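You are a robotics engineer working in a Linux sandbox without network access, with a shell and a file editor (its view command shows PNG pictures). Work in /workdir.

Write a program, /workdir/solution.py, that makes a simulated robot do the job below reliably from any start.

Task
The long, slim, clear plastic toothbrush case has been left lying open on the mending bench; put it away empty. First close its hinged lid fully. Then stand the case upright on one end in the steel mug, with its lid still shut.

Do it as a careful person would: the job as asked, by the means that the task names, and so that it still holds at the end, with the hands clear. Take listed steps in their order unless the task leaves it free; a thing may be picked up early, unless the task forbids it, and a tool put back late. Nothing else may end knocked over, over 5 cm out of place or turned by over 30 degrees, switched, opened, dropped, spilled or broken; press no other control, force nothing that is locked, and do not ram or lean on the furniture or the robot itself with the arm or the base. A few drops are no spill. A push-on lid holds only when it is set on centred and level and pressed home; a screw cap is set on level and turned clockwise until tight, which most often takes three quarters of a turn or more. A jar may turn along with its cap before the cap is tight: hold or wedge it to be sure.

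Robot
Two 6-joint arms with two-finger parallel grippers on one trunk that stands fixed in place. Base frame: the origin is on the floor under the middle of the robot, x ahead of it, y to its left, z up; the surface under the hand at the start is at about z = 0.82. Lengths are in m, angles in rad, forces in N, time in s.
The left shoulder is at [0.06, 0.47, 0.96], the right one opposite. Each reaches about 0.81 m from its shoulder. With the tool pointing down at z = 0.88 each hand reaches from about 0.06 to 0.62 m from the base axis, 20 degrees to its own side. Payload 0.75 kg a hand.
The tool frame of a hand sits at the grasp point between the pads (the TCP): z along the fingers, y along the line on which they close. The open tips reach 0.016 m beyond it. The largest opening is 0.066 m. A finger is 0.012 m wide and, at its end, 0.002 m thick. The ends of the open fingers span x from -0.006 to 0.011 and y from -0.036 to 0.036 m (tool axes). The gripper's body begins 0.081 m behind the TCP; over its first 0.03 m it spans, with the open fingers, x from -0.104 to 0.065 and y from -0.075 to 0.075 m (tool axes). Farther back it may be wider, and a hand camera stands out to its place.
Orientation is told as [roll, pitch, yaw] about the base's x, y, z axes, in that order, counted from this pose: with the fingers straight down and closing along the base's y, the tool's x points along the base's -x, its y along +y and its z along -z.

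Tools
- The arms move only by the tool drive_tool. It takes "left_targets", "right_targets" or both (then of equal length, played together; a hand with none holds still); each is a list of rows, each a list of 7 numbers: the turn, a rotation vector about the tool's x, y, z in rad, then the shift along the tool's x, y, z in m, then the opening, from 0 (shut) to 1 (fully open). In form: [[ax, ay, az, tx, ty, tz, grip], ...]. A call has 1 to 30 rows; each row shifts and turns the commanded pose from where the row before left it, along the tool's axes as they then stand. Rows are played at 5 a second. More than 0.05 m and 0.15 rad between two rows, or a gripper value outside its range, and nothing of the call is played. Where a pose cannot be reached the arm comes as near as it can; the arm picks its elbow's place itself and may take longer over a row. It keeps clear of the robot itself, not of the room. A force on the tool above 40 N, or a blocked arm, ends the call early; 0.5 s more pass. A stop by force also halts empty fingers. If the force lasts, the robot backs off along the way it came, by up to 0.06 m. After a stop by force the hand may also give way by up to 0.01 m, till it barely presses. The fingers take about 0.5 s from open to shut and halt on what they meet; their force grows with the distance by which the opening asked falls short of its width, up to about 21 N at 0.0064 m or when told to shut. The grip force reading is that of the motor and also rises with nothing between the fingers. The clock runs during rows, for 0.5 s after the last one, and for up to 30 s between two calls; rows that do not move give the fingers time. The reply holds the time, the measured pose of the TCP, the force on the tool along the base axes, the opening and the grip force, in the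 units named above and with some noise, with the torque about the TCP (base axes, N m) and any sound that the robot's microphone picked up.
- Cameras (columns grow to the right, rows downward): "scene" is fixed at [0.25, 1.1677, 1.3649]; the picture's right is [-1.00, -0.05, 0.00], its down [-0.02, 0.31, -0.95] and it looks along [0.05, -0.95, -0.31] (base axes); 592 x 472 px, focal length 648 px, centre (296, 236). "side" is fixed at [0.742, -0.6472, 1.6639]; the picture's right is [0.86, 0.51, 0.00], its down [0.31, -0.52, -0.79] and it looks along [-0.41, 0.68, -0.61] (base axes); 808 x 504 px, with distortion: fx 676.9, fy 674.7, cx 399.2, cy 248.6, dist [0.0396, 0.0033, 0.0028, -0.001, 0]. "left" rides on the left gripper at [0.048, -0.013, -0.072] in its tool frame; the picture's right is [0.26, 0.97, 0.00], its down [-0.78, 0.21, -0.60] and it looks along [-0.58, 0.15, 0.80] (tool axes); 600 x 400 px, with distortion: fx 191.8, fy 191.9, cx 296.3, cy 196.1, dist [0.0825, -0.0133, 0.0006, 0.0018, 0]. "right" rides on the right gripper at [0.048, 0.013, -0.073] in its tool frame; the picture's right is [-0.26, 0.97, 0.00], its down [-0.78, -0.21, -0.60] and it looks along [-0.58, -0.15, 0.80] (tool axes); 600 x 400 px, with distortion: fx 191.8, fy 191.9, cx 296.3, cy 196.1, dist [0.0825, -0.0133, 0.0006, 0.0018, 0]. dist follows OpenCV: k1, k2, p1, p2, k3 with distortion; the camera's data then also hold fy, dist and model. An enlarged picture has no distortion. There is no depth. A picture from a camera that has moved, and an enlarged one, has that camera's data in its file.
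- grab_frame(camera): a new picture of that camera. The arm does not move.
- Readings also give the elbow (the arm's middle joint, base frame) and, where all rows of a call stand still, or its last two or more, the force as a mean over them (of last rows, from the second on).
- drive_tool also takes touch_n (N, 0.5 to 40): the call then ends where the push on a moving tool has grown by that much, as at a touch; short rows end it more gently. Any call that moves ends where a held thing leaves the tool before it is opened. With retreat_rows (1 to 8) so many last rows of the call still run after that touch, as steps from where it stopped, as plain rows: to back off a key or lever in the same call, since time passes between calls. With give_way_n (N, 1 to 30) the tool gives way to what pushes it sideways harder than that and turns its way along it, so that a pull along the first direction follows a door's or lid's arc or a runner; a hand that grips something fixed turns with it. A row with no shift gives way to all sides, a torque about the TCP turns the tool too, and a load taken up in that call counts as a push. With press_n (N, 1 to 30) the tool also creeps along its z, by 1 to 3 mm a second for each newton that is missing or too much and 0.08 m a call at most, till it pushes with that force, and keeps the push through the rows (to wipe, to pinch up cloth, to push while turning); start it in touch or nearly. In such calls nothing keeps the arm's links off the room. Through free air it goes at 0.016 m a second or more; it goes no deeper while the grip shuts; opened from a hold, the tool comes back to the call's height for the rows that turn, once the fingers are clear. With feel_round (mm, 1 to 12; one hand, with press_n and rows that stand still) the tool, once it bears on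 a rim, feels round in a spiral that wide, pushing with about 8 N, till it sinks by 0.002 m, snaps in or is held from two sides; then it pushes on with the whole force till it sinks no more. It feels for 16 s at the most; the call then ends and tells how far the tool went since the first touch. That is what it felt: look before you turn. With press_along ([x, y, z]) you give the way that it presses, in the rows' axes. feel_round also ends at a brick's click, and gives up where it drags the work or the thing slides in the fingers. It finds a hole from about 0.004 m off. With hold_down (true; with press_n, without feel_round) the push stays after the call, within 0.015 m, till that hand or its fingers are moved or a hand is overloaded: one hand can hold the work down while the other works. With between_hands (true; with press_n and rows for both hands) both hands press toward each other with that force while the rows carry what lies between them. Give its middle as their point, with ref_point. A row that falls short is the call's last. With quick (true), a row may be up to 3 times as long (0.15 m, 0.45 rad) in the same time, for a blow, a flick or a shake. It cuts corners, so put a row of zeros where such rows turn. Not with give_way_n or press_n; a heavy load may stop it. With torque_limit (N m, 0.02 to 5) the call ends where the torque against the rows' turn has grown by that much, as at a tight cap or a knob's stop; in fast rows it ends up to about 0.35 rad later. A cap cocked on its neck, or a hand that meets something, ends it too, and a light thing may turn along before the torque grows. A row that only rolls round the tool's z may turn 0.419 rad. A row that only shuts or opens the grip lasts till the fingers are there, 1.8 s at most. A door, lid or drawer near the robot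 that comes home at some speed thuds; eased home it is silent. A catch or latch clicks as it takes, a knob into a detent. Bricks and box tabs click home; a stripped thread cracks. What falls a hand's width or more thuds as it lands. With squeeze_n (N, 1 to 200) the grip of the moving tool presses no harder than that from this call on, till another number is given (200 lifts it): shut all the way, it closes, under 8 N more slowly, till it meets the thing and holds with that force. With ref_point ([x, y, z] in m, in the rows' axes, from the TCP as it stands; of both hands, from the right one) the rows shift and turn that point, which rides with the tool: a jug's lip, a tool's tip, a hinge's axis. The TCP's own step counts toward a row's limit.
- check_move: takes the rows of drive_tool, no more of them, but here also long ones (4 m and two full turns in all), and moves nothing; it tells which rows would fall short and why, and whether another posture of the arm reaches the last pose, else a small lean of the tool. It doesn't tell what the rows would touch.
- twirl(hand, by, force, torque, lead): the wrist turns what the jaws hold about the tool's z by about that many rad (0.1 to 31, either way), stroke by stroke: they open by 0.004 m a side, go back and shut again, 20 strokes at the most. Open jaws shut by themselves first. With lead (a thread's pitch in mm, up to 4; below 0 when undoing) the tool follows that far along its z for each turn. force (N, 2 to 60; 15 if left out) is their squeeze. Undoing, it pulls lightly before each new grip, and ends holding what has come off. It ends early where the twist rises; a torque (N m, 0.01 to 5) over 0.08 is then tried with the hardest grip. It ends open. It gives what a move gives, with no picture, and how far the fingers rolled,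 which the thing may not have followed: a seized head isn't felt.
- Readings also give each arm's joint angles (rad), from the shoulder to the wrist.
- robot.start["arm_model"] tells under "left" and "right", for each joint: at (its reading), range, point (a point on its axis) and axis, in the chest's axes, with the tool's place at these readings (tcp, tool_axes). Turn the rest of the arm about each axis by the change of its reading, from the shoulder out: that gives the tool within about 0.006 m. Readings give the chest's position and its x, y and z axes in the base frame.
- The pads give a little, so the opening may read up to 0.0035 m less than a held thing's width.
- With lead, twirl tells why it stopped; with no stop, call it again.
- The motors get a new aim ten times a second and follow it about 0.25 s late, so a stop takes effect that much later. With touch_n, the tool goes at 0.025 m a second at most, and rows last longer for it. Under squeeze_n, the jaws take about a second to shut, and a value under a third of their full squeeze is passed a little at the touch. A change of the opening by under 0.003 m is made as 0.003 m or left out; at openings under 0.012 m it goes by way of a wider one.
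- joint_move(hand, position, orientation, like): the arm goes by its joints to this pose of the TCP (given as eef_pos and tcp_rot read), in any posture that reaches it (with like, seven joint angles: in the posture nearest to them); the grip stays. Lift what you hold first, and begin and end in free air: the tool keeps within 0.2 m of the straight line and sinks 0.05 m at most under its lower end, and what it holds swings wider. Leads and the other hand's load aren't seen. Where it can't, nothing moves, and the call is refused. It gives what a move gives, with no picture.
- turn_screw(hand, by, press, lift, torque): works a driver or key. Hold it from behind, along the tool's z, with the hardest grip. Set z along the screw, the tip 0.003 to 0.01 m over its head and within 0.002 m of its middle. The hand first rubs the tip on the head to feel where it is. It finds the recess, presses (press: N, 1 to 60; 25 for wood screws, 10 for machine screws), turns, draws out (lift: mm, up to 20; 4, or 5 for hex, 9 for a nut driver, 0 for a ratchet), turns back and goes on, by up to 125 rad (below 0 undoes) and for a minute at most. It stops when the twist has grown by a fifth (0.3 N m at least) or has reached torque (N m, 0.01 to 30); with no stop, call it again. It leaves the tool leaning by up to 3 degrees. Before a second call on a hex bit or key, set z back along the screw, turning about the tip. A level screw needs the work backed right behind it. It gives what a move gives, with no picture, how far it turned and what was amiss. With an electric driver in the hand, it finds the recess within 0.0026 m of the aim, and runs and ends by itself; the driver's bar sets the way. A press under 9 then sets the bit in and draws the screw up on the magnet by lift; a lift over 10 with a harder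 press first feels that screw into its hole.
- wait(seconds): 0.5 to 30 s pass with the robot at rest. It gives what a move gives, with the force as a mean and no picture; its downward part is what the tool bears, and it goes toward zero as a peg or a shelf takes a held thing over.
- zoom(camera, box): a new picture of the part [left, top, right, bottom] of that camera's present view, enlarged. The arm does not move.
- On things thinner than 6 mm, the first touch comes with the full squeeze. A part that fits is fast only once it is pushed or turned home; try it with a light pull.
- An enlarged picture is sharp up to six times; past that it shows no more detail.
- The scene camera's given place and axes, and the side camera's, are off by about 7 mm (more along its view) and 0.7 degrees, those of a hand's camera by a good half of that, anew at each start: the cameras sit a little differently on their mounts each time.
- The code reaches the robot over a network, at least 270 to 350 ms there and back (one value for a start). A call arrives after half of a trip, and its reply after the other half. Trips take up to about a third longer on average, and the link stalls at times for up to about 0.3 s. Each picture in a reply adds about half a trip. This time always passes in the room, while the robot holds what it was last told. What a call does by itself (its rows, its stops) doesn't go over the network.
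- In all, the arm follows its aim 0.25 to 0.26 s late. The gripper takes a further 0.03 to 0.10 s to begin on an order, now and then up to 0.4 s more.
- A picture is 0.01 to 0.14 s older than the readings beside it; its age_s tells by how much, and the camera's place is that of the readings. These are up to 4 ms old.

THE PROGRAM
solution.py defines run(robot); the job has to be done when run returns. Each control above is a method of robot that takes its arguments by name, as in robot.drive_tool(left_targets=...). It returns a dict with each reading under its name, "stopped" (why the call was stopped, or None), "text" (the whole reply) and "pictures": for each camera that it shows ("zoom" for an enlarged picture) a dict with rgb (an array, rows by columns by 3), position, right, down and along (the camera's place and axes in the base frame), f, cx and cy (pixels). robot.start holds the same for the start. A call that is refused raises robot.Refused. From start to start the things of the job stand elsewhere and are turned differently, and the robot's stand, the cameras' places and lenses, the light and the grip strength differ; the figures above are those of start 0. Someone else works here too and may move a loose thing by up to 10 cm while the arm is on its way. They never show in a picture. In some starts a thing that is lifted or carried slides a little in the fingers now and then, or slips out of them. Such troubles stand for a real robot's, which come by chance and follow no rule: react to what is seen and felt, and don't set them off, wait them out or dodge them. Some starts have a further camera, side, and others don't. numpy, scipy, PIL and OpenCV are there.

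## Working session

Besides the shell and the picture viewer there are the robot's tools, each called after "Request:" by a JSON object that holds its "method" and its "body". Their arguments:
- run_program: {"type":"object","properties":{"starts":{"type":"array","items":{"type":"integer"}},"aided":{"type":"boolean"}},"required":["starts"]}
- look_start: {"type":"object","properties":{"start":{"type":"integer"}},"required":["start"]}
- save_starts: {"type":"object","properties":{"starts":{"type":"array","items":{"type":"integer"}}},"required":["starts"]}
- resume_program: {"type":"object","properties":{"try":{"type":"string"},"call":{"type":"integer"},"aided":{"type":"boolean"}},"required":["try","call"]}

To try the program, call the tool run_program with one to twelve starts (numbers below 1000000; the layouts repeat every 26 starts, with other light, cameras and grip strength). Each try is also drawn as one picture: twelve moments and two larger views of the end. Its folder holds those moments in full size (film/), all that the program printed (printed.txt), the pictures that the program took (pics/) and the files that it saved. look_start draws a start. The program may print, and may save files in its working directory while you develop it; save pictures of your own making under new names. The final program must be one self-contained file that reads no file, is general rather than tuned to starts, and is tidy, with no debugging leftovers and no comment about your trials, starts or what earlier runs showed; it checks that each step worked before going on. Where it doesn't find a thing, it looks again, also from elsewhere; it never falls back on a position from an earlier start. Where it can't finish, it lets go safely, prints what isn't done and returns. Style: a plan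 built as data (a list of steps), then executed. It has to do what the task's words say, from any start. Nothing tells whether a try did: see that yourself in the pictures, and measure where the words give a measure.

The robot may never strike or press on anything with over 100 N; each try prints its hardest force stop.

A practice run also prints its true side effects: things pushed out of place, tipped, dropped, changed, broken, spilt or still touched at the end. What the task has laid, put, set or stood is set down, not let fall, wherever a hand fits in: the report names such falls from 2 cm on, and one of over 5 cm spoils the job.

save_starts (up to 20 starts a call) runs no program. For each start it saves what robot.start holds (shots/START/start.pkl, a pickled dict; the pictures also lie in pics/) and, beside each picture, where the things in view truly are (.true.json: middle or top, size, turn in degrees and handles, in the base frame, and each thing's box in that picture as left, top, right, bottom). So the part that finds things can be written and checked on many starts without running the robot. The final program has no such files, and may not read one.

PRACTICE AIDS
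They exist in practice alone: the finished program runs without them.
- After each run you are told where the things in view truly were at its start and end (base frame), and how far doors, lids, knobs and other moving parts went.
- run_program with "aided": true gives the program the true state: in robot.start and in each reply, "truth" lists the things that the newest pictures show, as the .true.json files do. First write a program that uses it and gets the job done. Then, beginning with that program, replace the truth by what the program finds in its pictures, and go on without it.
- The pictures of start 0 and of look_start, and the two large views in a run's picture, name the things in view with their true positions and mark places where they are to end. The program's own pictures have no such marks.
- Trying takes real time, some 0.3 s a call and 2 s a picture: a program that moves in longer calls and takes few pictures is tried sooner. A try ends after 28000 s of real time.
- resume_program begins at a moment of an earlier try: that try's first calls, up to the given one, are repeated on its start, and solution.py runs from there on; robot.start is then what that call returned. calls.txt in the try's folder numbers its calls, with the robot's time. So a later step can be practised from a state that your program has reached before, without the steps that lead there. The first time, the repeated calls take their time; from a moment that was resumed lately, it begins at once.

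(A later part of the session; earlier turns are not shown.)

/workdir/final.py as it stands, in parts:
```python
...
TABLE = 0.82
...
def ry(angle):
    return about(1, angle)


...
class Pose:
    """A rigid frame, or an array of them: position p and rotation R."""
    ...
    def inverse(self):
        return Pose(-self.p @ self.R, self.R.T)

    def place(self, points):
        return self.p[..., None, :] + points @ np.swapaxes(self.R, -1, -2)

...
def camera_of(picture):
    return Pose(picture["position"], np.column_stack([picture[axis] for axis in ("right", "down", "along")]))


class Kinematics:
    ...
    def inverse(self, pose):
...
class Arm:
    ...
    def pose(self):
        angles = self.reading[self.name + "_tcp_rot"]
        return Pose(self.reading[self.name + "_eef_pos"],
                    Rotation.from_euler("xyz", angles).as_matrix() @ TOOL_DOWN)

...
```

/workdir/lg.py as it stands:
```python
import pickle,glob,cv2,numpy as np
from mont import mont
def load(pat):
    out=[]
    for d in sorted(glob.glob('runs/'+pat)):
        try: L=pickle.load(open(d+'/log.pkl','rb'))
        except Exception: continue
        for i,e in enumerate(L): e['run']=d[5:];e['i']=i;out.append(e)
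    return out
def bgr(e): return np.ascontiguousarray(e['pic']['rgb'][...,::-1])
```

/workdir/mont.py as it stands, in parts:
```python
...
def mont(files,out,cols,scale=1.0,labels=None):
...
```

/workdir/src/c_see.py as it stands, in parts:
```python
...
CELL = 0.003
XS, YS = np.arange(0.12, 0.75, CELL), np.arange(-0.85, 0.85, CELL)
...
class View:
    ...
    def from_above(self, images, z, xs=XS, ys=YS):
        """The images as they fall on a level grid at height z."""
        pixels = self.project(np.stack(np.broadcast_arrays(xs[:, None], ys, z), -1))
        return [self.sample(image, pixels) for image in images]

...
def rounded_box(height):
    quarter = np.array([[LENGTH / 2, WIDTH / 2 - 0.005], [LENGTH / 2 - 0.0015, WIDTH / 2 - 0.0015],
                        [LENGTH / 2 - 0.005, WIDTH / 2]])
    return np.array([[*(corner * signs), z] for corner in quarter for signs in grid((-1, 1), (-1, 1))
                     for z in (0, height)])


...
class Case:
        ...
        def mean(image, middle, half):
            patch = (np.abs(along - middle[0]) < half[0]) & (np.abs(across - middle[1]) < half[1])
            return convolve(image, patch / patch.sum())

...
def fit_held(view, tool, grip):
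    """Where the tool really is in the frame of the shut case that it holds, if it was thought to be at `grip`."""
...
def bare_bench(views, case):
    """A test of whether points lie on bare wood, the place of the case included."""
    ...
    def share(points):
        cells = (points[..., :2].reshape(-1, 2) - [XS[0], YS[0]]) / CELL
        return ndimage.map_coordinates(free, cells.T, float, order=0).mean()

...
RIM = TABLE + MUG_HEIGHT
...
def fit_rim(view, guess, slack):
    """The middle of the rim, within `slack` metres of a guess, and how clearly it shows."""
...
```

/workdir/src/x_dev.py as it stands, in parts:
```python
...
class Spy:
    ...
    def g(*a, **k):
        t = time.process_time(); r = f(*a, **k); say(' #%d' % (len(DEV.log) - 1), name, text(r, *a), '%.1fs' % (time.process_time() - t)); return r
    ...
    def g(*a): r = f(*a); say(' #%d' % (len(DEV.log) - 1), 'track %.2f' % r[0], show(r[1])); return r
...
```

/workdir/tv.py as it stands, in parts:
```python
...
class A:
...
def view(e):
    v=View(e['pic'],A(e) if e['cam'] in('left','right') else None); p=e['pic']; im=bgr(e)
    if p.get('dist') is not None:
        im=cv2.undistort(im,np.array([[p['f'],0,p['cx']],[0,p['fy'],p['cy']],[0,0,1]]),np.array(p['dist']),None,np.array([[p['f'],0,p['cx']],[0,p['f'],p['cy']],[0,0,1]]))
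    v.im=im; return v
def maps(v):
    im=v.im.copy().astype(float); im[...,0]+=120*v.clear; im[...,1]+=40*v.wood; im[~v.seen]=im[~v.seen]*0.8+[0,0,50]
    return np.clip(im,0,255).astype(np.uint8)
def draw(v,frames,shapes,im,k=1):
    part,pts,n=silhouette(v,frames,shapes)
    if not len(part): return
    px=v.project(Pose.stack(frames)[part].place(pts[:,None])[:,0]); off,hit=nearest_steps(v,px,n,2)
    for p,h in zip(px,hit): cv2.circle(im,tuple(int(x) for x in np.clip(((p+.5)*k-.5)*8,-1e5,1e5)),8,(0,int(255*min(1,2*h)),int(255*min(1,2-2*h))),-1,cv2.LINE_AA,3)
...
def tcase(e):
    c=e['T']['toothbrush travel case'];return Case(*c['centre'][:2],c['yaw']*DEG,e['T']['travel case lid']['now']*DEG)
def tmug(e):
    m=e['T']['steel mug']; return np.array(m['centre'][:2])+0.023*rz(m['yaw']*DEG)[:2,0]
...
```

View /workdir/v/a.png

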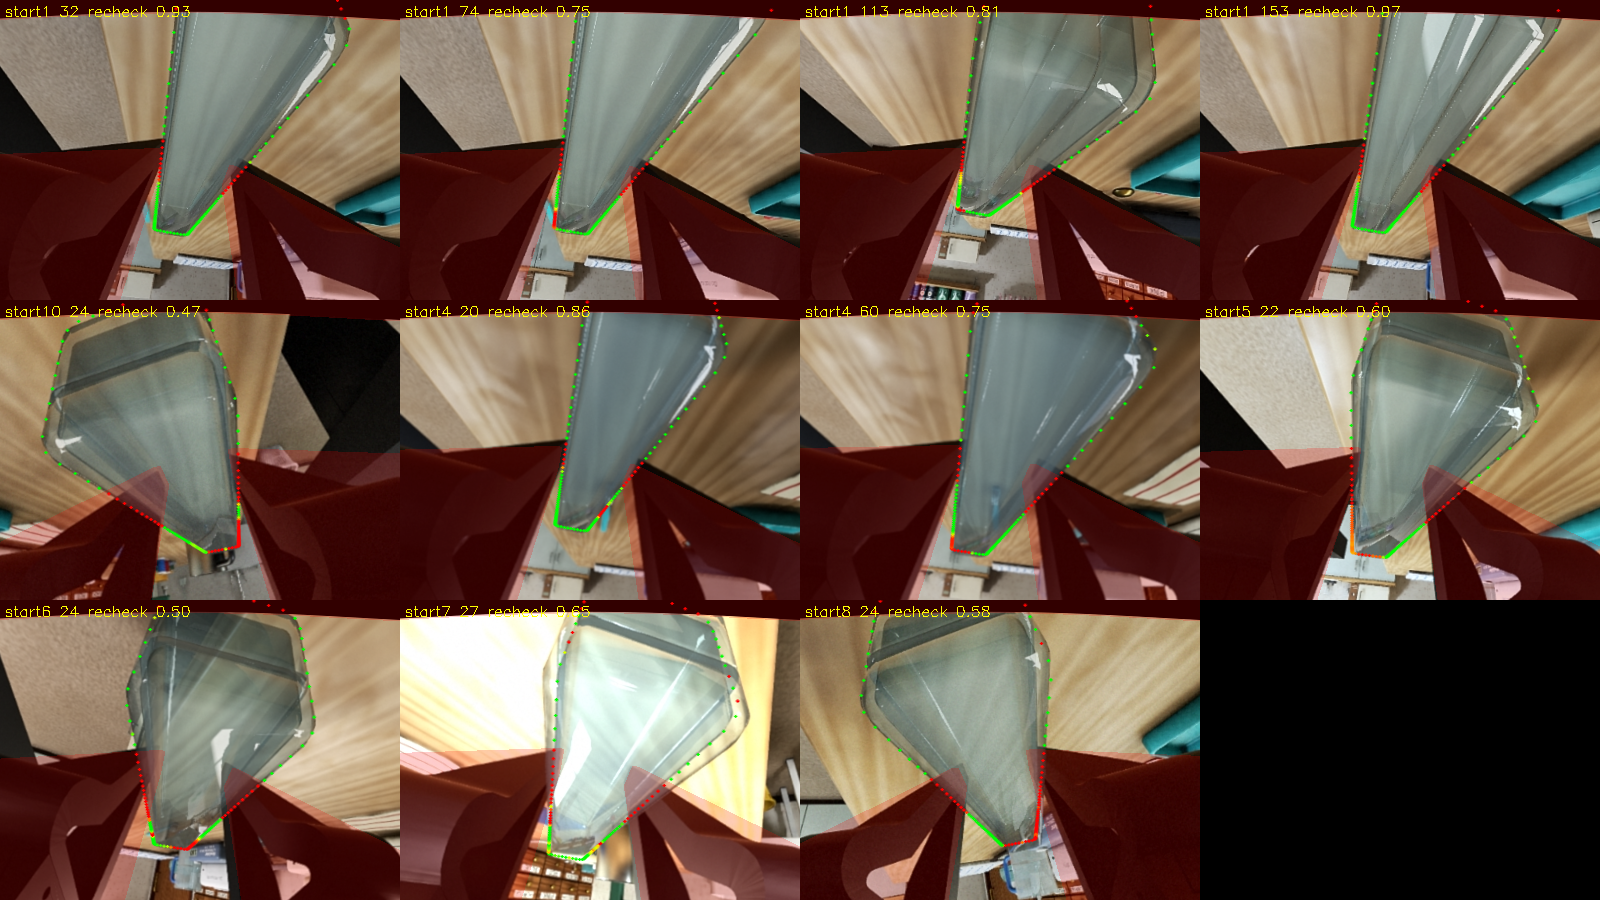

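```bash
cd /workdir; grep fit_held runs/013_start[78]/trace.txt runs/012_start0/trace.txt; cat > t8.py <<'E'
from tv import *
ims=[];lab=[];C={}
for w in sys.argv[1].split(','):
    r,i=w.split(':'); L=C.setdefault(r,load(r)); e=L[int(i)]; v=view(e); g=Pose(*e['grip']); tool=A(e).pose
    im=v.im.copy(); a,g2=fit_held(v,tool,g); draw(v,[tool@g2.inverse()],[rounded_box(.033)],im)
    ims+=[maps(v),im];lab+=[w,'%.2f'%a]
mont(ims,'v/a.png',4,0.65,lab)
E
python t8.py 013_start7:29,013_start8:27,013_start8:28,013_start8:29,012_start0:19,013_start6:26
```

```text
runs/013_start7/trace.txt: #29 fit_held 0.60 end moved [7 -2 2] 0.1s
runs/013_start8/trace.txt: #27 fit_held 0.30 end moved [-5 3 -28] 0.1s
runs/013_start8/trace.txt: #28 fit_held 0.39 end moved [-7 3 -34] 0.1s
runs/013_start8/trace.txt: #29 fit_held 0.24 end moved [-0 -1 -3] 0.1s
runs/012_start0/trace.txt: #19 fit_held 0.49 end moved [3 -2 2] 0.1s
runs/012_start0/trace.txt: #20 fit_held 0.66 end moved [10 -3 1] 0.1s
```

View /workdir/v/a.png

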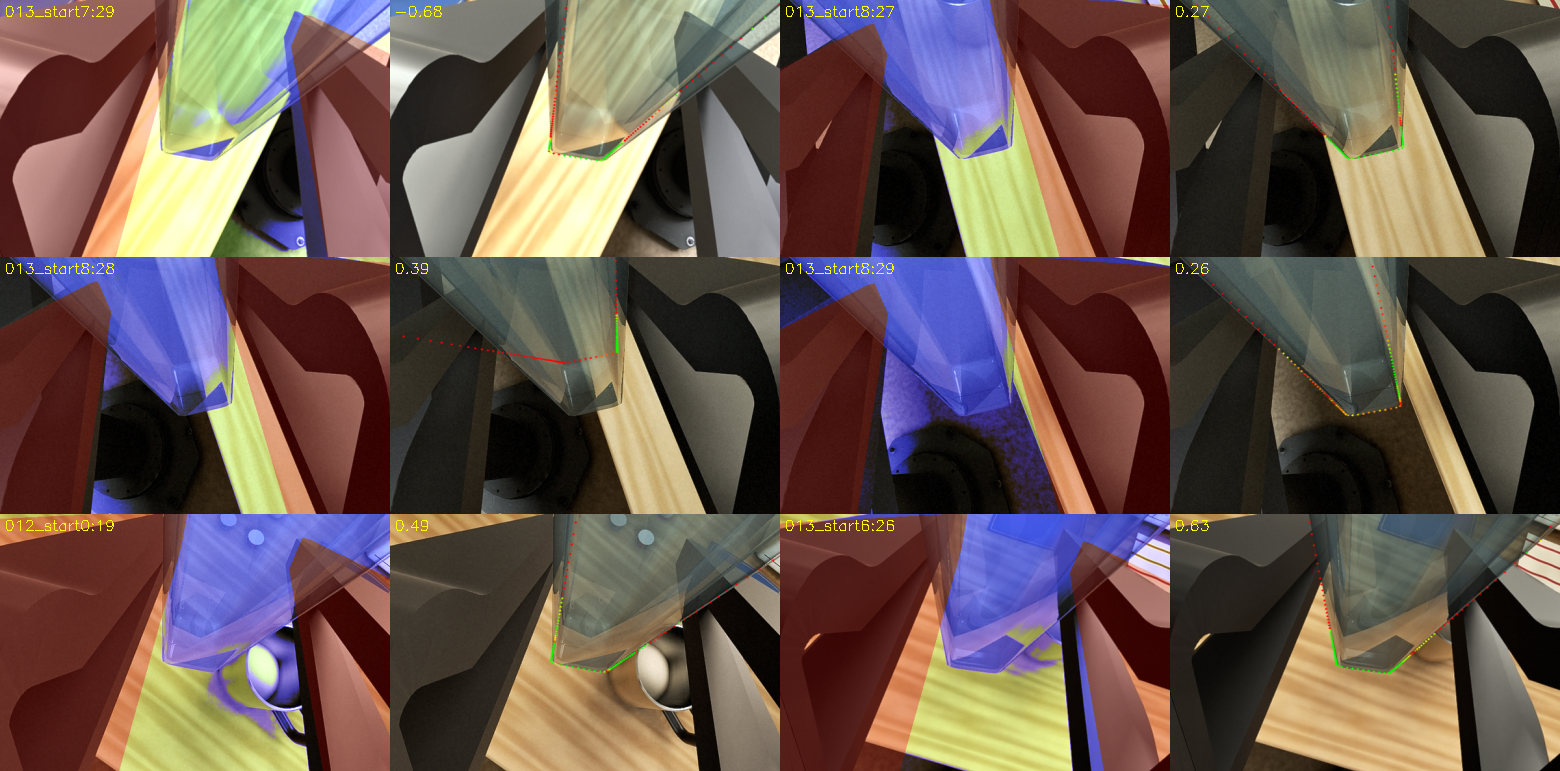

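```bash
cd /workdir; cat > t9.py <<'E'
from tv import *
ims=[];lab=[]
for e in load('013_start[14]'):
    if e['tag']=='recheck' and e['cam'] in('left','right') and A(e).opening>0.02:
        v=view(e); ims.append(v.im[:300,100:500]); lab.append('%s %d'%(e['run'][4:],e['i']))
print(lab)
mont(ims[:6]+ims[-6:],'v/a.png',4,1,lab[:6]+lab[-6:])
E
python t9.py
```

```text
['start1 32', 'start1 41', 'start1 50', 'start1 74', 'start1 82', 'start1 90', 'start1 113', 'start1 121', 'start1 129', 'start1 153', 'start4 20', 'start4 31', 'start4 41', 'start4 60']
```

View /workdir/v/a.png

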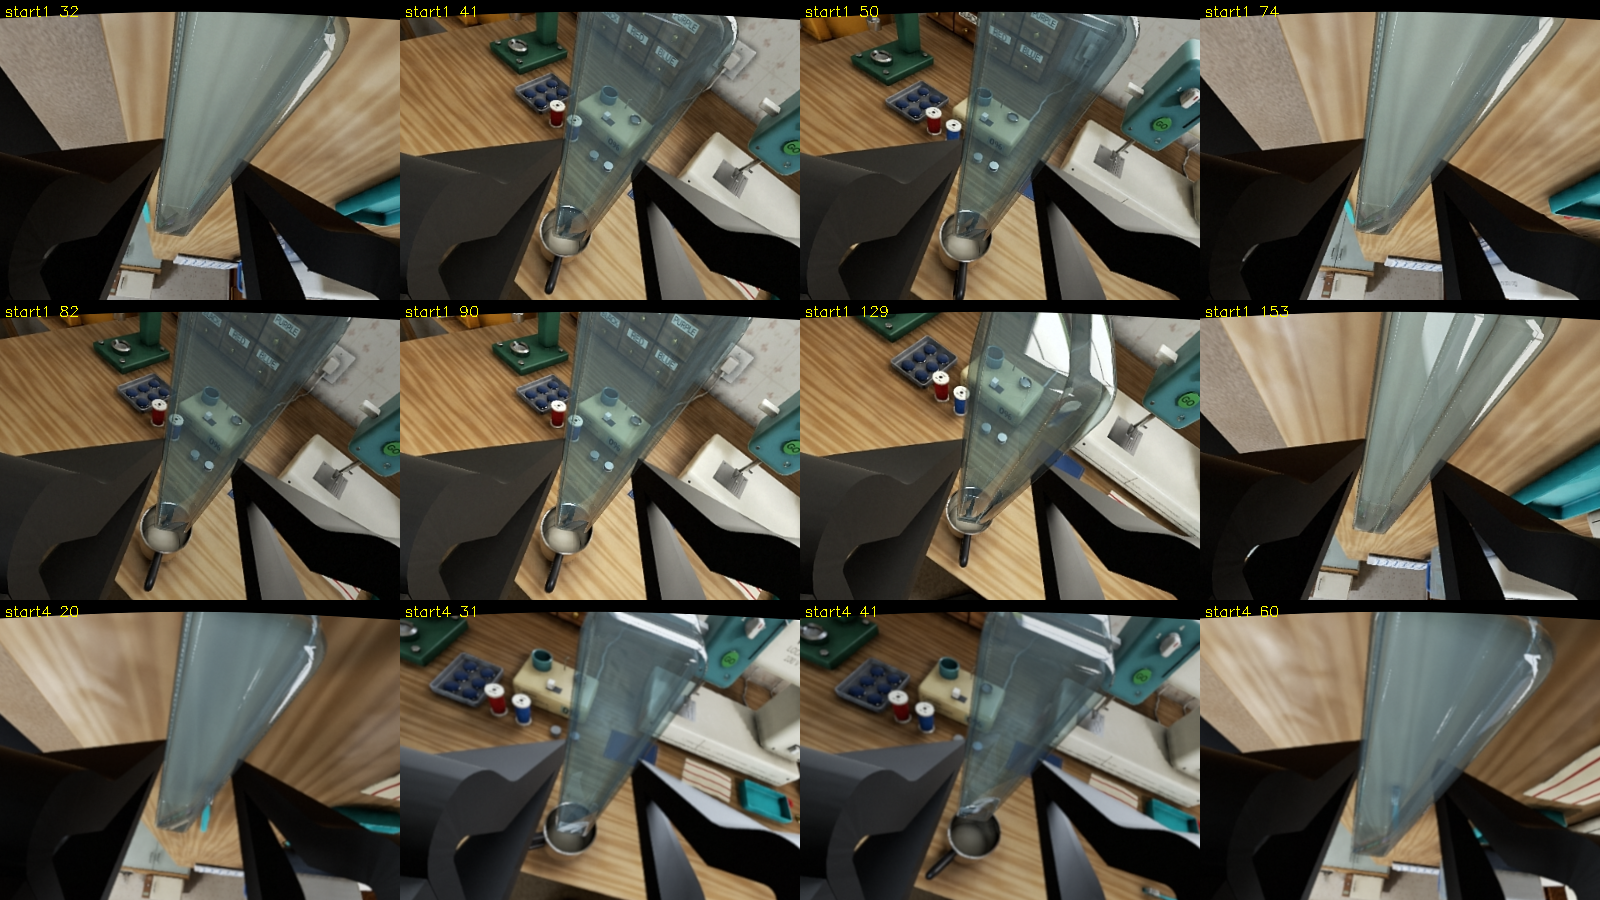

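```bash
cd /workdir; cat > ev4.py <<'E'
from tv import *
for e in load('013_start[14]'):
    if e['tag']=='recheck' and e['cam'] in('left','right') and A(e).opening>0.02 and A(e).pose.p[2]>0.95:
        v=view(e); g=Pose(*e['grip']); tool=A(e).pose
        a,g2=fit_held(v,tool,g); o='%s %d %.2f %s |'%(e['run'],e['i'],a,np.round(1000*((g@g2.inverse()).place(np.array([[.097,0,.0165]]))[0]-[.097,0,.0165])))
        for d,sw in(([0.025,0,0],0),([0,0,-0.02],0),([0.012,0,-0.012],0),([0,0,0],0.2)):
            b,g3=fit_held(v,tool,Pose(g2.p+d,ry(sw)@g2.R))
            o+=' %.2f %s'%(b,np.round(1000*((g2@g3.inverse()).place(np.array([[.097,0,.0165]]))[0]-[.097,0,.0165])))
        print(o)
E
python ev4.py
```

```text
013_start1 41 0.45 [-4.  1.  3.] | 0.51 [-32.  -4.   7.] 0.56 [ 0. -9. 18.] 0.55 [-4. -9. 20.] 0.45 [ 5. -7. 18.]
013_start1 50 0.39 [-5.  0. -3.] | 0.41 [-25.   0.  -1.] 0.40 [0. 0. 0.] 0.44 [-15.  -0.  -7.] 0.38 [ 2. -4. 23.]
013_start1 82 0.44 [-14.   2.  -2.] | 0.46 [-21.   0.  -1.] 0.46 [-8. -3.  6.] 0.46 [-11.   0.  -1.] 0.42 [10. -6. 25.]
013_start1 90 0.42 [-4.  0. -4.] | 0.47 [-22.   0.  -0.] 0.45 [-0. -0.  1.] 0.45 [-7. -0.  0.] 0.45 [-0. -0.  1.]
013_start1 121 0.54 [-2. -1. 12.] | 0.55 [-21.   0.   0.] 0.58 [-2. -1.  1.] 0.57 [-17.   0.   0.] 0.57 [-4. -1.  1.]
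013_start1 129 0.59 [-5. -4. 14.] | 0.65 [-2. -2.  2.] 0.64 [-2. -3.  2.] 0.62 [-2. -2.  3.] 0.64 [-2. -2.  3.]
013_start4 31 0.56 [-28.   1. -39.] | 0.54 [-22.   0.  -1.] 0.56 [ 0. -0.  1.] 0.59 [-10.   0.  -0.] 0.56 [ 0.  0. -0.]
013_start4 41 0.57 [-28.   2. -45.] | 0.59 [ 3. -0. -1.] 0.56 [ 1.  0. -0.] 0.57 [-11.  -0.  -1.] 0.59 [ 3. -0. -1.]
```

```bash
cd /workdir; cat > t10.py <<'E'
from tv import *
for e in load('01[23]_*'):
    if e['tag']=='erect' and e['run'] not in('013_start1','013_start4'):
        g=Pose(*e['grip']); tool=A(e).pose; fr=tool@g.inverse(); cam=camera_of(e['pic']).p
        end=fr.place(np.array([[.097,0,.0165]]))[0]; hit=cam+(end-cam)*(TABLE-cam[2])/(end-cam)[2]
        print(e['run'],e['i'],'end',end,'hit',hit,'local',(fr.inverse()@Pose(hit)).p,'mug',tmug(e))
E
python t10.py
```

```text
012_start0 19 end [0.405 0.362 0.943] hit [0.431 0.364 0.82 ] local [ 0.22   0.008 -0.009] mug [0.441 0.278]
012_start0 20 end [0.389 0.4   0.942] hit [0.414 0.401 0.82 ] local [ 0.218  0.008 -0.008] mug [0.441 0.278]
012_start12 18 end [0.387 0.413 0.941] hit [0.386 0.387 0.82 ] local [ 0.218  0.006 -0.01 ] mug [0.424 0.259]
012_start2 20 end [0.432 0.116 0.948] hit [0.452 0.147 0.82 ] local [ 0.225 -0.008 -0.019] mug [0.362 0.192]
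012_start9 22 end [0.368 0.055 0.948] hit [0.402 0.09  0.82 ] local [ 0.225 -0.008 -0.031] mug [0.501 0.15 ]
013_start10 27 end [ 0.362 -0.073  0.943] hit [ 0.381 -0.059  0.82 ] local [ 0.22  -0.007 -0.007] mug [0.384 0.046]
013_start5 24 end [0.451 0.272 0.941] hit [0.479 0.272 0.82 ] local [ 0.218  0.007 -0.01 ] mug [0.478 0.172]
013_start6 26 end [0.393 0.225 0.942] hit [0.418 0.221 0.82 ] local [ 0.219  0.008 -0.008] mug [0.456 0.136]
013_start7 29 end [0.373 0.257 0.941] hit [0.375 0.231 0.82 ] local [ 0.218  0.008 -0.009] mug [0.5   0.301]
013_start8 27 end [ 0.417 -0.092  0.942] hit [ 0.412 -0.064  0.82 ] local [ 0.219 -0.008 -0.011] mug [0.441 0.063]
013_start8 28 end [ 0.369 -0.087  0.94 ] hit [ 0.364 -0.06   0.82 ] local [ 0.217 -0.007 -0.011] mug [0.441 0.063]
013_start8 29 end [0.33  0.067 0.942] hit [0.325 0.095 0.82 ] local [ 0.219 -0.008 -0.011] mug [0.441 0.063]
```

```bash
cd /workdir; cat > t11.py <<'E'
from tv import *
ims=[];lab=[]
runs={}
for e in load(sys.argv[1]):
    if e['tag']=='survey' and e['i']<4 and e['cam'] in('left','right'): runs.setdefault(e['run'],[]).append(e)
for r,es in runs.items():
    vs=[view(e) for e in es]; share=bare_bench(vs,tcase(es[0]))
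    free=share.__closure__[0].cell_contents
    tops=[np.dstack(v.from_above([v.im[...,k].astype(np.float32)*v.seen for k in range(3)],TABLE)) for v in vs]
    w=[t.sum(2,keepdims=True)>0 for t in tops]
    top=(sum(tops)/np.maximum(sum(w),1)).astype(np.uint8)
    cs,_=cv2.findContours(free.astype(np.uint8),cv2.RETR_LIST,cv2.CHAIN_APPROX_NONE); top=np.ascontiguousarray(top); cv2.drawContours(top,cs,-1,(0,255,0),1)
    for x in(0.3,0.4,0.5,0.6): top[int((x-XS[0])/CELL),::6]=255
    ims.append(np.ascontiguousarray(top[::-1,::-1][:,20:-20])); lab.append(r)
mont(ims,'v/a.png',3,1,lab)
E
python t11.py '01[23]_*'
```

```text
(no output)
```

View /workdir/v/a.png

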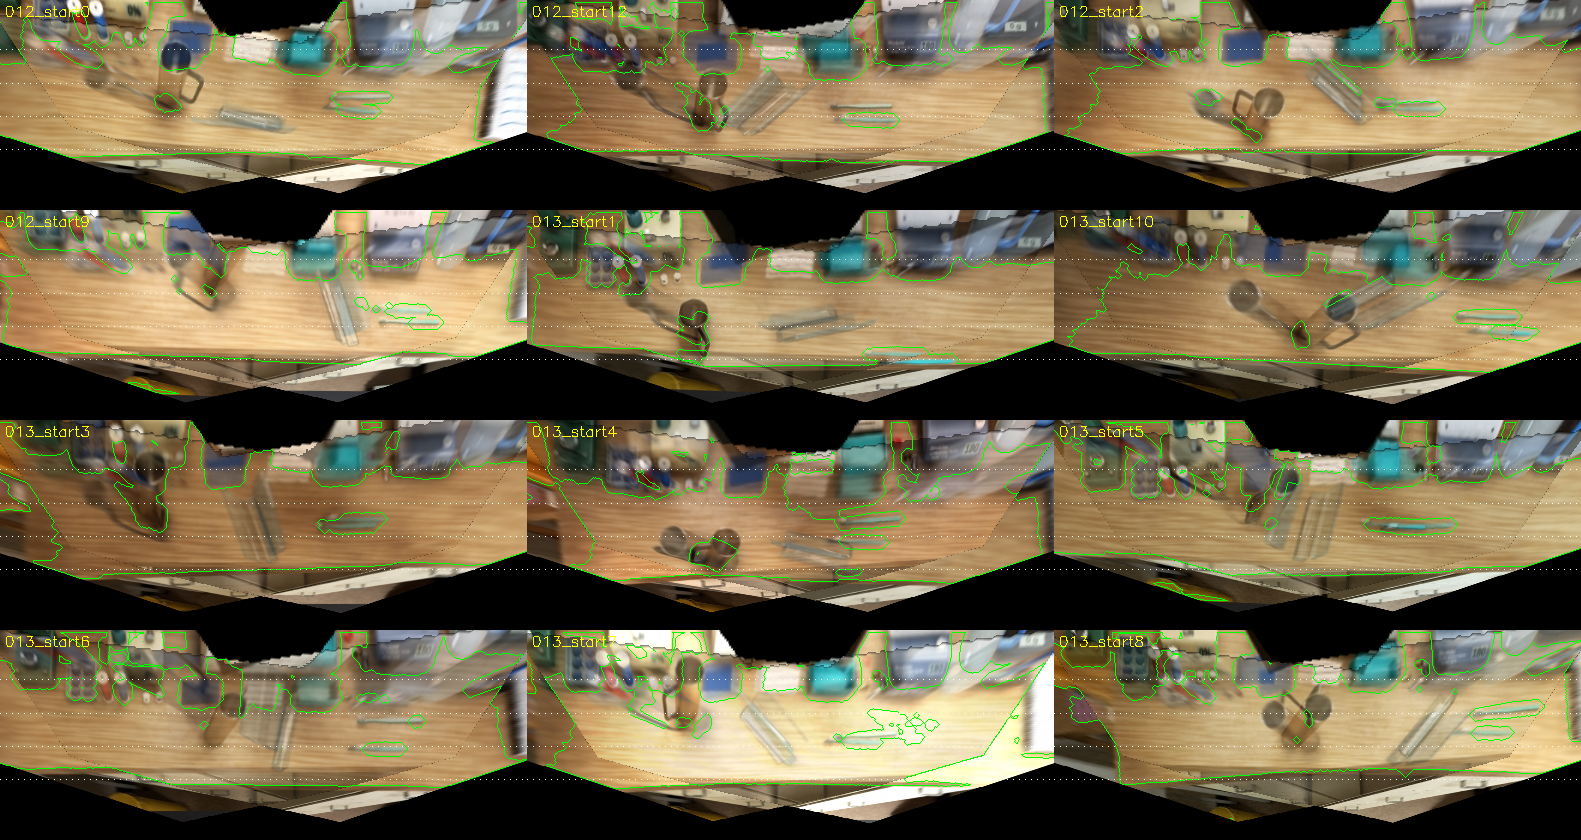

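```bash
cd /workdir; cat > t12.py <<'E'
from tv import *
runs={}
for e in load(sys.argv[1]):
    if e['tag']=='survey' and e['i']<4 or e['tag']=='locate' and e['i']<6: runs.setdefault(e['run'],[]).append(e)
for r,es in runs.items():
    o=r+' case %.3f %.3f mug %.3f '%(tcase(es[0]).x,tcase(es[0]).y,tmug(es[0])[0])
    for e in es:
        v=view(e); bare,seen=v.from_above([v.bare,v.seen],TABLE)
        y=tcase(es[0]).y; cols=np.abs(YS-y)<0.1
        b=bare[:,cols].mean(1); s=seen[:,cols].mean(1)
        run=ndimage.uniform_filter1d(b,11); k=np.argmax(run>0.45)
        c,rim=fit_rim(v,np.r_[tmug(e),RIM],0.05)
        o+='| %s %.3f(%.1f) %s'%(e['cam'][:2],XS[k],s[max(k-4,0)],'m%+.0f'%(1000*(rim[0]-tmug(e)[0])) if c>0.45 else '')
    print(o)
E
python t12.py '01[23]_*'
```

```text
012_start0 case 0.387 0.029 mug 0.441 | sc 0.291(1.0) m+4| ri 0.288(1.0) | le 0.294(1.0) m+28| si 0.306(1.0) m-6| le 0.309(0.8) 
012_start12 case 0.435 0.080 mug 0.424 | sc 0.243(1.0) m-23| ri 0.297(1.0) m+0| le 0.273(1.0) m-12| si 0.294(1.0) m-8| le 0.306(0.4) m+7
012_start2 case 0.444 -0.057 mug 0.362 | sc 0.315(1.0) m-1| ri 0.300(1.0) | le 0.288(1.0) m+8| si 0.300(1.0) m-4| ri 0.333(0.4) 
012_start9 case 0.434 -0.227 mug 0.501 | sc 0.291(1.0) m-12| ri 0.288(0.6) m+6| le 0.315(1.0) | si 0.288(1.0) m-10| ri 0.300(0.0) 
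013_start1 case 0.403 -0.027 mug 0.389 | sc 0.120(1.0) m-25| ri 0.315(1.0) m+18| le 0.279(1.0) m-19| si 0.291(1.0) m-9| ri 0.315(0.7) 
013_start10 case 0.461 -0.158 mug 0.384 | sc 0.300(1.0) m-1| ri 0.309(1.0) m+23| le 0.279(1.0) m+4| si 0.315(1.0) m+0| ri 0.321(0.8) 
013_start3 case 0.411 0.009 mug 0.454 | sc 0.309(1.0) m+6| ri 0.297(1.0) | le 0.315(1.0) m+40| si 0.312(1.0) m+16| ri 0.330(0.0) | ri 0.303(0.2) 
013_start4 case 0.356 -0.085 mug 0.340 | sc 0.264(1.0) m+1| ri 0.303(1.0) m-4| le 0.264(1.0) m-8| si 0.366(1.0) m-8| ri 0.390(1.0) 
013_start5 case 0.426 0.063 mug 0.478 | sc 0.297(1.0) m-15| ri 0.315(1.0) m+49| le 0.285(1.0) m-13| si 0.120(1.0) m-2| le 0.360(0.7) m+1| le 0.324(0.0) 
013_start6 case 0.438 -0.078 mug 0.456 | sc 0.309(0.7) m+13| ri 0.330(1.0) m+44| le 0.279(1.0) m-16| si 0.366(1.0) m+4| ri 0.327(0.5) 
013_start7 case 0.424 0.070 mug 0.500 | sc 0.279(1.0) m+8| ri 0.285(1.0) m-16| le 0.534(1.0) m+22| si 0.294(1.0) m+3| ri 0.306(0.4) 
013_start8 case 0.439 -0.306 mug 0.441 | sc 0.414(1.0) m-24| ri 0.342(1.0) | le 0.330(1.0) m-1| si 0.453(1.0) m-6| ri 0.429(1.0) 
```

```bash
cd /workdir; for d in runs/01[123]_*; do echo "== $d $(grep -c click $d/trace.txt 2>/dev/null)"; grep -B2 click $d/trace.txt 2>/dev/null| cut -c1-150 | sed 's/mug.*\] \[/ /;s/mug.*//' ; done
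```

```text
== runs/011_start0 0
== runs/011_start12 1
   38.5 l 2 [439 20 878] lag [-3 -7 14] F [-5 2 15] w 0.0 | [0.376, 0.06, 0.832] y131.0 t3 lid 3.9 
   39.7 l 2 [438 19 877] lag [-4 -8 17] F [-2 -0 16] w 0.0 | [0.377, 0.06, 0.831] y131.0 t0 lid 3.9 
   40.9 l 2 [440 19 876] lag [-2 -8 18] F [2 -1 17] w 0.0 | [0.377, 0.06, 0.831] y131.0 t0 lid -0.0  'heard: click']
== runs/011_start2 0
== runs/011_start9 1
   36.1 r 2 [448 -260 871] lag [3 3 10] F [7 -1 18] w 0.0 | [0.422, -0.266, 0.831] y17.0 t0 lid 4.4 
   37.4 r 2 [448 -261 870] lag [4 2 12] F [5 -2 21] w 0.0 | [0.423, -0.265, 0.831] y17.0 t0 lid 1.2 
   38.7 r 2 [449 -260 870] lag [4 3 15] F [1 -3 23] w 0.0 | [0.423, -0.265, 0.831] y17.0 t0 lid -0.0  'heard: click']
== runs/012_start0 1
   73.5 r 1 [396 -19 879] lag [-1 1 -1] F [-15 -17 -2] w 0.0095 | [387 -19 831] y63.0 t0 lid 6.2 
   75.1 r 4 [400 -19 876] lag [1 1 8] F [-1 -3 11] w 0.0092 | [389 -19 832] y63.0 t3 lid 4.4 
   76.5 r 3 [402 -19 874] lag [2 2 12] F [2 2 15] w 0.0089 | [389 -18 832] y63.0 t3 lid -0.0  'heard: click']
== runs/012_start12 1
   69.5 l 4 [394 23 877] lag [-0 1 3] F [6 -8 10] w 0.0099 | [386 13 831] y130.0 t0 lid 3.3 
   70.9 l 3 [394 23 876] lag [1 -0 8] F [0 0 11] w 0.0102 | [387 12 831] y130.0 t0 lid 2.0 
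   72.4 l 3 [395 22 874] lag [2 -1 12] F [3 -4 17] w 0.0099 | [387 11 831] y130.0 t0 lid -0.0  'heard: click']
== runs/012_start2 1
   65.3 r 4 [435 -20 875] lag [2 -1 6] F [5 6 9] w 0.009 | [422 -40 831] y-134.0 t0 lid 5.2 
   66.8 r 3 [435 -19 873] lag [2 1 10] F [6 7 13] w 0.009 | [423 -39 831] y-134.0 t0 lid 1.9 
   68.2 r 3 [436 -18 872] lag [2 2 15] F [8 10 18] w 0.0088 | [423 -38 831] y-134.0 t0 lid -0.0  'heard: click']
== runs/012_start9 1
   76.7 r 1 [399 -288 882] lag [1 0 1] F [-12 -4 -0] w 0.066 | [397 -280 831] y17.0 t0 lid 6.7 
   78.1 r 1 [399 -288 882] lag [1 -0 1] F [-8 -4 2] w 0.0101 | [397 -280 831] y17.0 t0 lid 6.7 
   79.8 r 4 [399 -290 872] lag [1 0 3] F [0 0 13] w 0.01 | [397 -279 831] y17.0 t0 lid -0.0  'heard: click']
== runs/013_start1 1
   71.5 r 1 [374 -114 877] lag [-0 -2 0] F [-11 -12 0] w 0.0659 | [362 -109 831] y87.0 t0 lid 6.2 
   73.0 r 1 [374 -114 877] lag [-1 -2 0] F [-4 -5 2] w 0.0094 | [362 -109 831] y87.0 t0 lid 6.2 
   74.7 r 4 [376 -112 870] lag [-0 -0 6] F [-11 -12 9] w 0.009 | [362 -109 831] y87.0 t0 lid 0.3  'heard: click']
== runs/013_start10 1
   86.9 r 4 [362 -204 876] lag [-2 -0 -1] F [-9 -6 2] w 0.0092 | [355 -215 831] y94.0 t0 lid 7.2 
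   88.4 r 3 [364 -204 874] lag [0 -0 3] F [1 1 10] w 0.009 | [356 -215 831] y94.0 t1 lid 4.2 
   89.8 r 3 [366 -204 871] lag [2 0 6] F [4 2 19] w 0.0083 | [356 -215 831] y94.0 t1 lid -0.0  'heard: click']
== runs/013_start3 0
== runs/013_start4 1
   62.5 r 1 [414 -91 876] lag [-3 -1 -2] F [-7 -6 -3] w 0.0096 | [401 -89 831] y78.0 t0 lid 6.2 
   64.4 r 5 [423 -90 871] lag [2 0 7] F [-12 -11 8] w 0.0096 | [403 -88 834] y78.0 t10 lid 1.2 
   65.9 r 3 [423 -90 870] lag [2 1 12] F [9 7 19] w 0.0098 | [404 -87 834] y78.0 t10 lid -0.0  'heard: click']
== runs/013_start5 1
   88.8 r 3 [331 -60 876] lag [-0 -1 1] F [2 3 6] w 0.0101 | [342 -61 831] y-102.0 t0 lid 7.8 
   90.2 r 3 [332 -59 874] lag [0 0 5] F [3 3 11] w 0.0101 | [343 -60 831] y-102.0 t0 lid 4.0 
   91.6 r 3 [331 -58 871] lag [-0 1 8] F [3 4 16] w 0.0101 | [344 -60 831] y-102.0 t0 lid -0.0  'heard: click']
== runs/013_start6 1
   100.4 r 3 [320 -87 874] lag [1 -0 6] F [2 2 17] w 0.0105 | [325 -77 831] y-71.0 t0 lid 4.4 
   101.8 r 3 [320 -85 874] lag [2 1 11] F [1 2 22] w 0.0109 | [326 -75 831] y-71.0 t0 lid 3.8 
   103.1 r 2 [320 -84 872] lag [2 2 15] F [-1 -3 22] w 0.0105 | [327 -74 831] y-71.0 t0 lid -0.0  'heard: click']
== runs/013_start7 1
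   94.9 l 4 [385 92 874] lag [1 -4 10] F [5 -6 19] w 0.0107 | [402 93 831] y-139.0 t0 lid 4.0 
   96.4 l 3 [386 92 873] lag [1 -4 15] F [-1 2 20] w 0.0107 | [402 93 831] y-139.0 t0 lid 1.6 
   97.8 l 3 [387 90 872] lag [3 -5 20] F [5 -3 27] w 0.0109 | [404 91 831] y-139.0 t0 lid -0.0  'heard: click']
== runs/013_start8 1
   76.8 r 1 [474 -270 880] lag [2 0 1] F [-15 -7 -2] w 0.0094 | [466 -271 831] y125.0 t0 lid 6.2 
   78.4 r 4 [476 -268 875] lag [2 1 8] F [-12 -6 8] w 0.0088 | [466 -271 832] y125.0 t3 lid 4.9 
   79.8 r 3 [477 -268 872] lag [4 1 11] F [6 3 17] w 0.0088 | [467 -270 832] y125.0 t3 lid 0.1  'heard: click']
```

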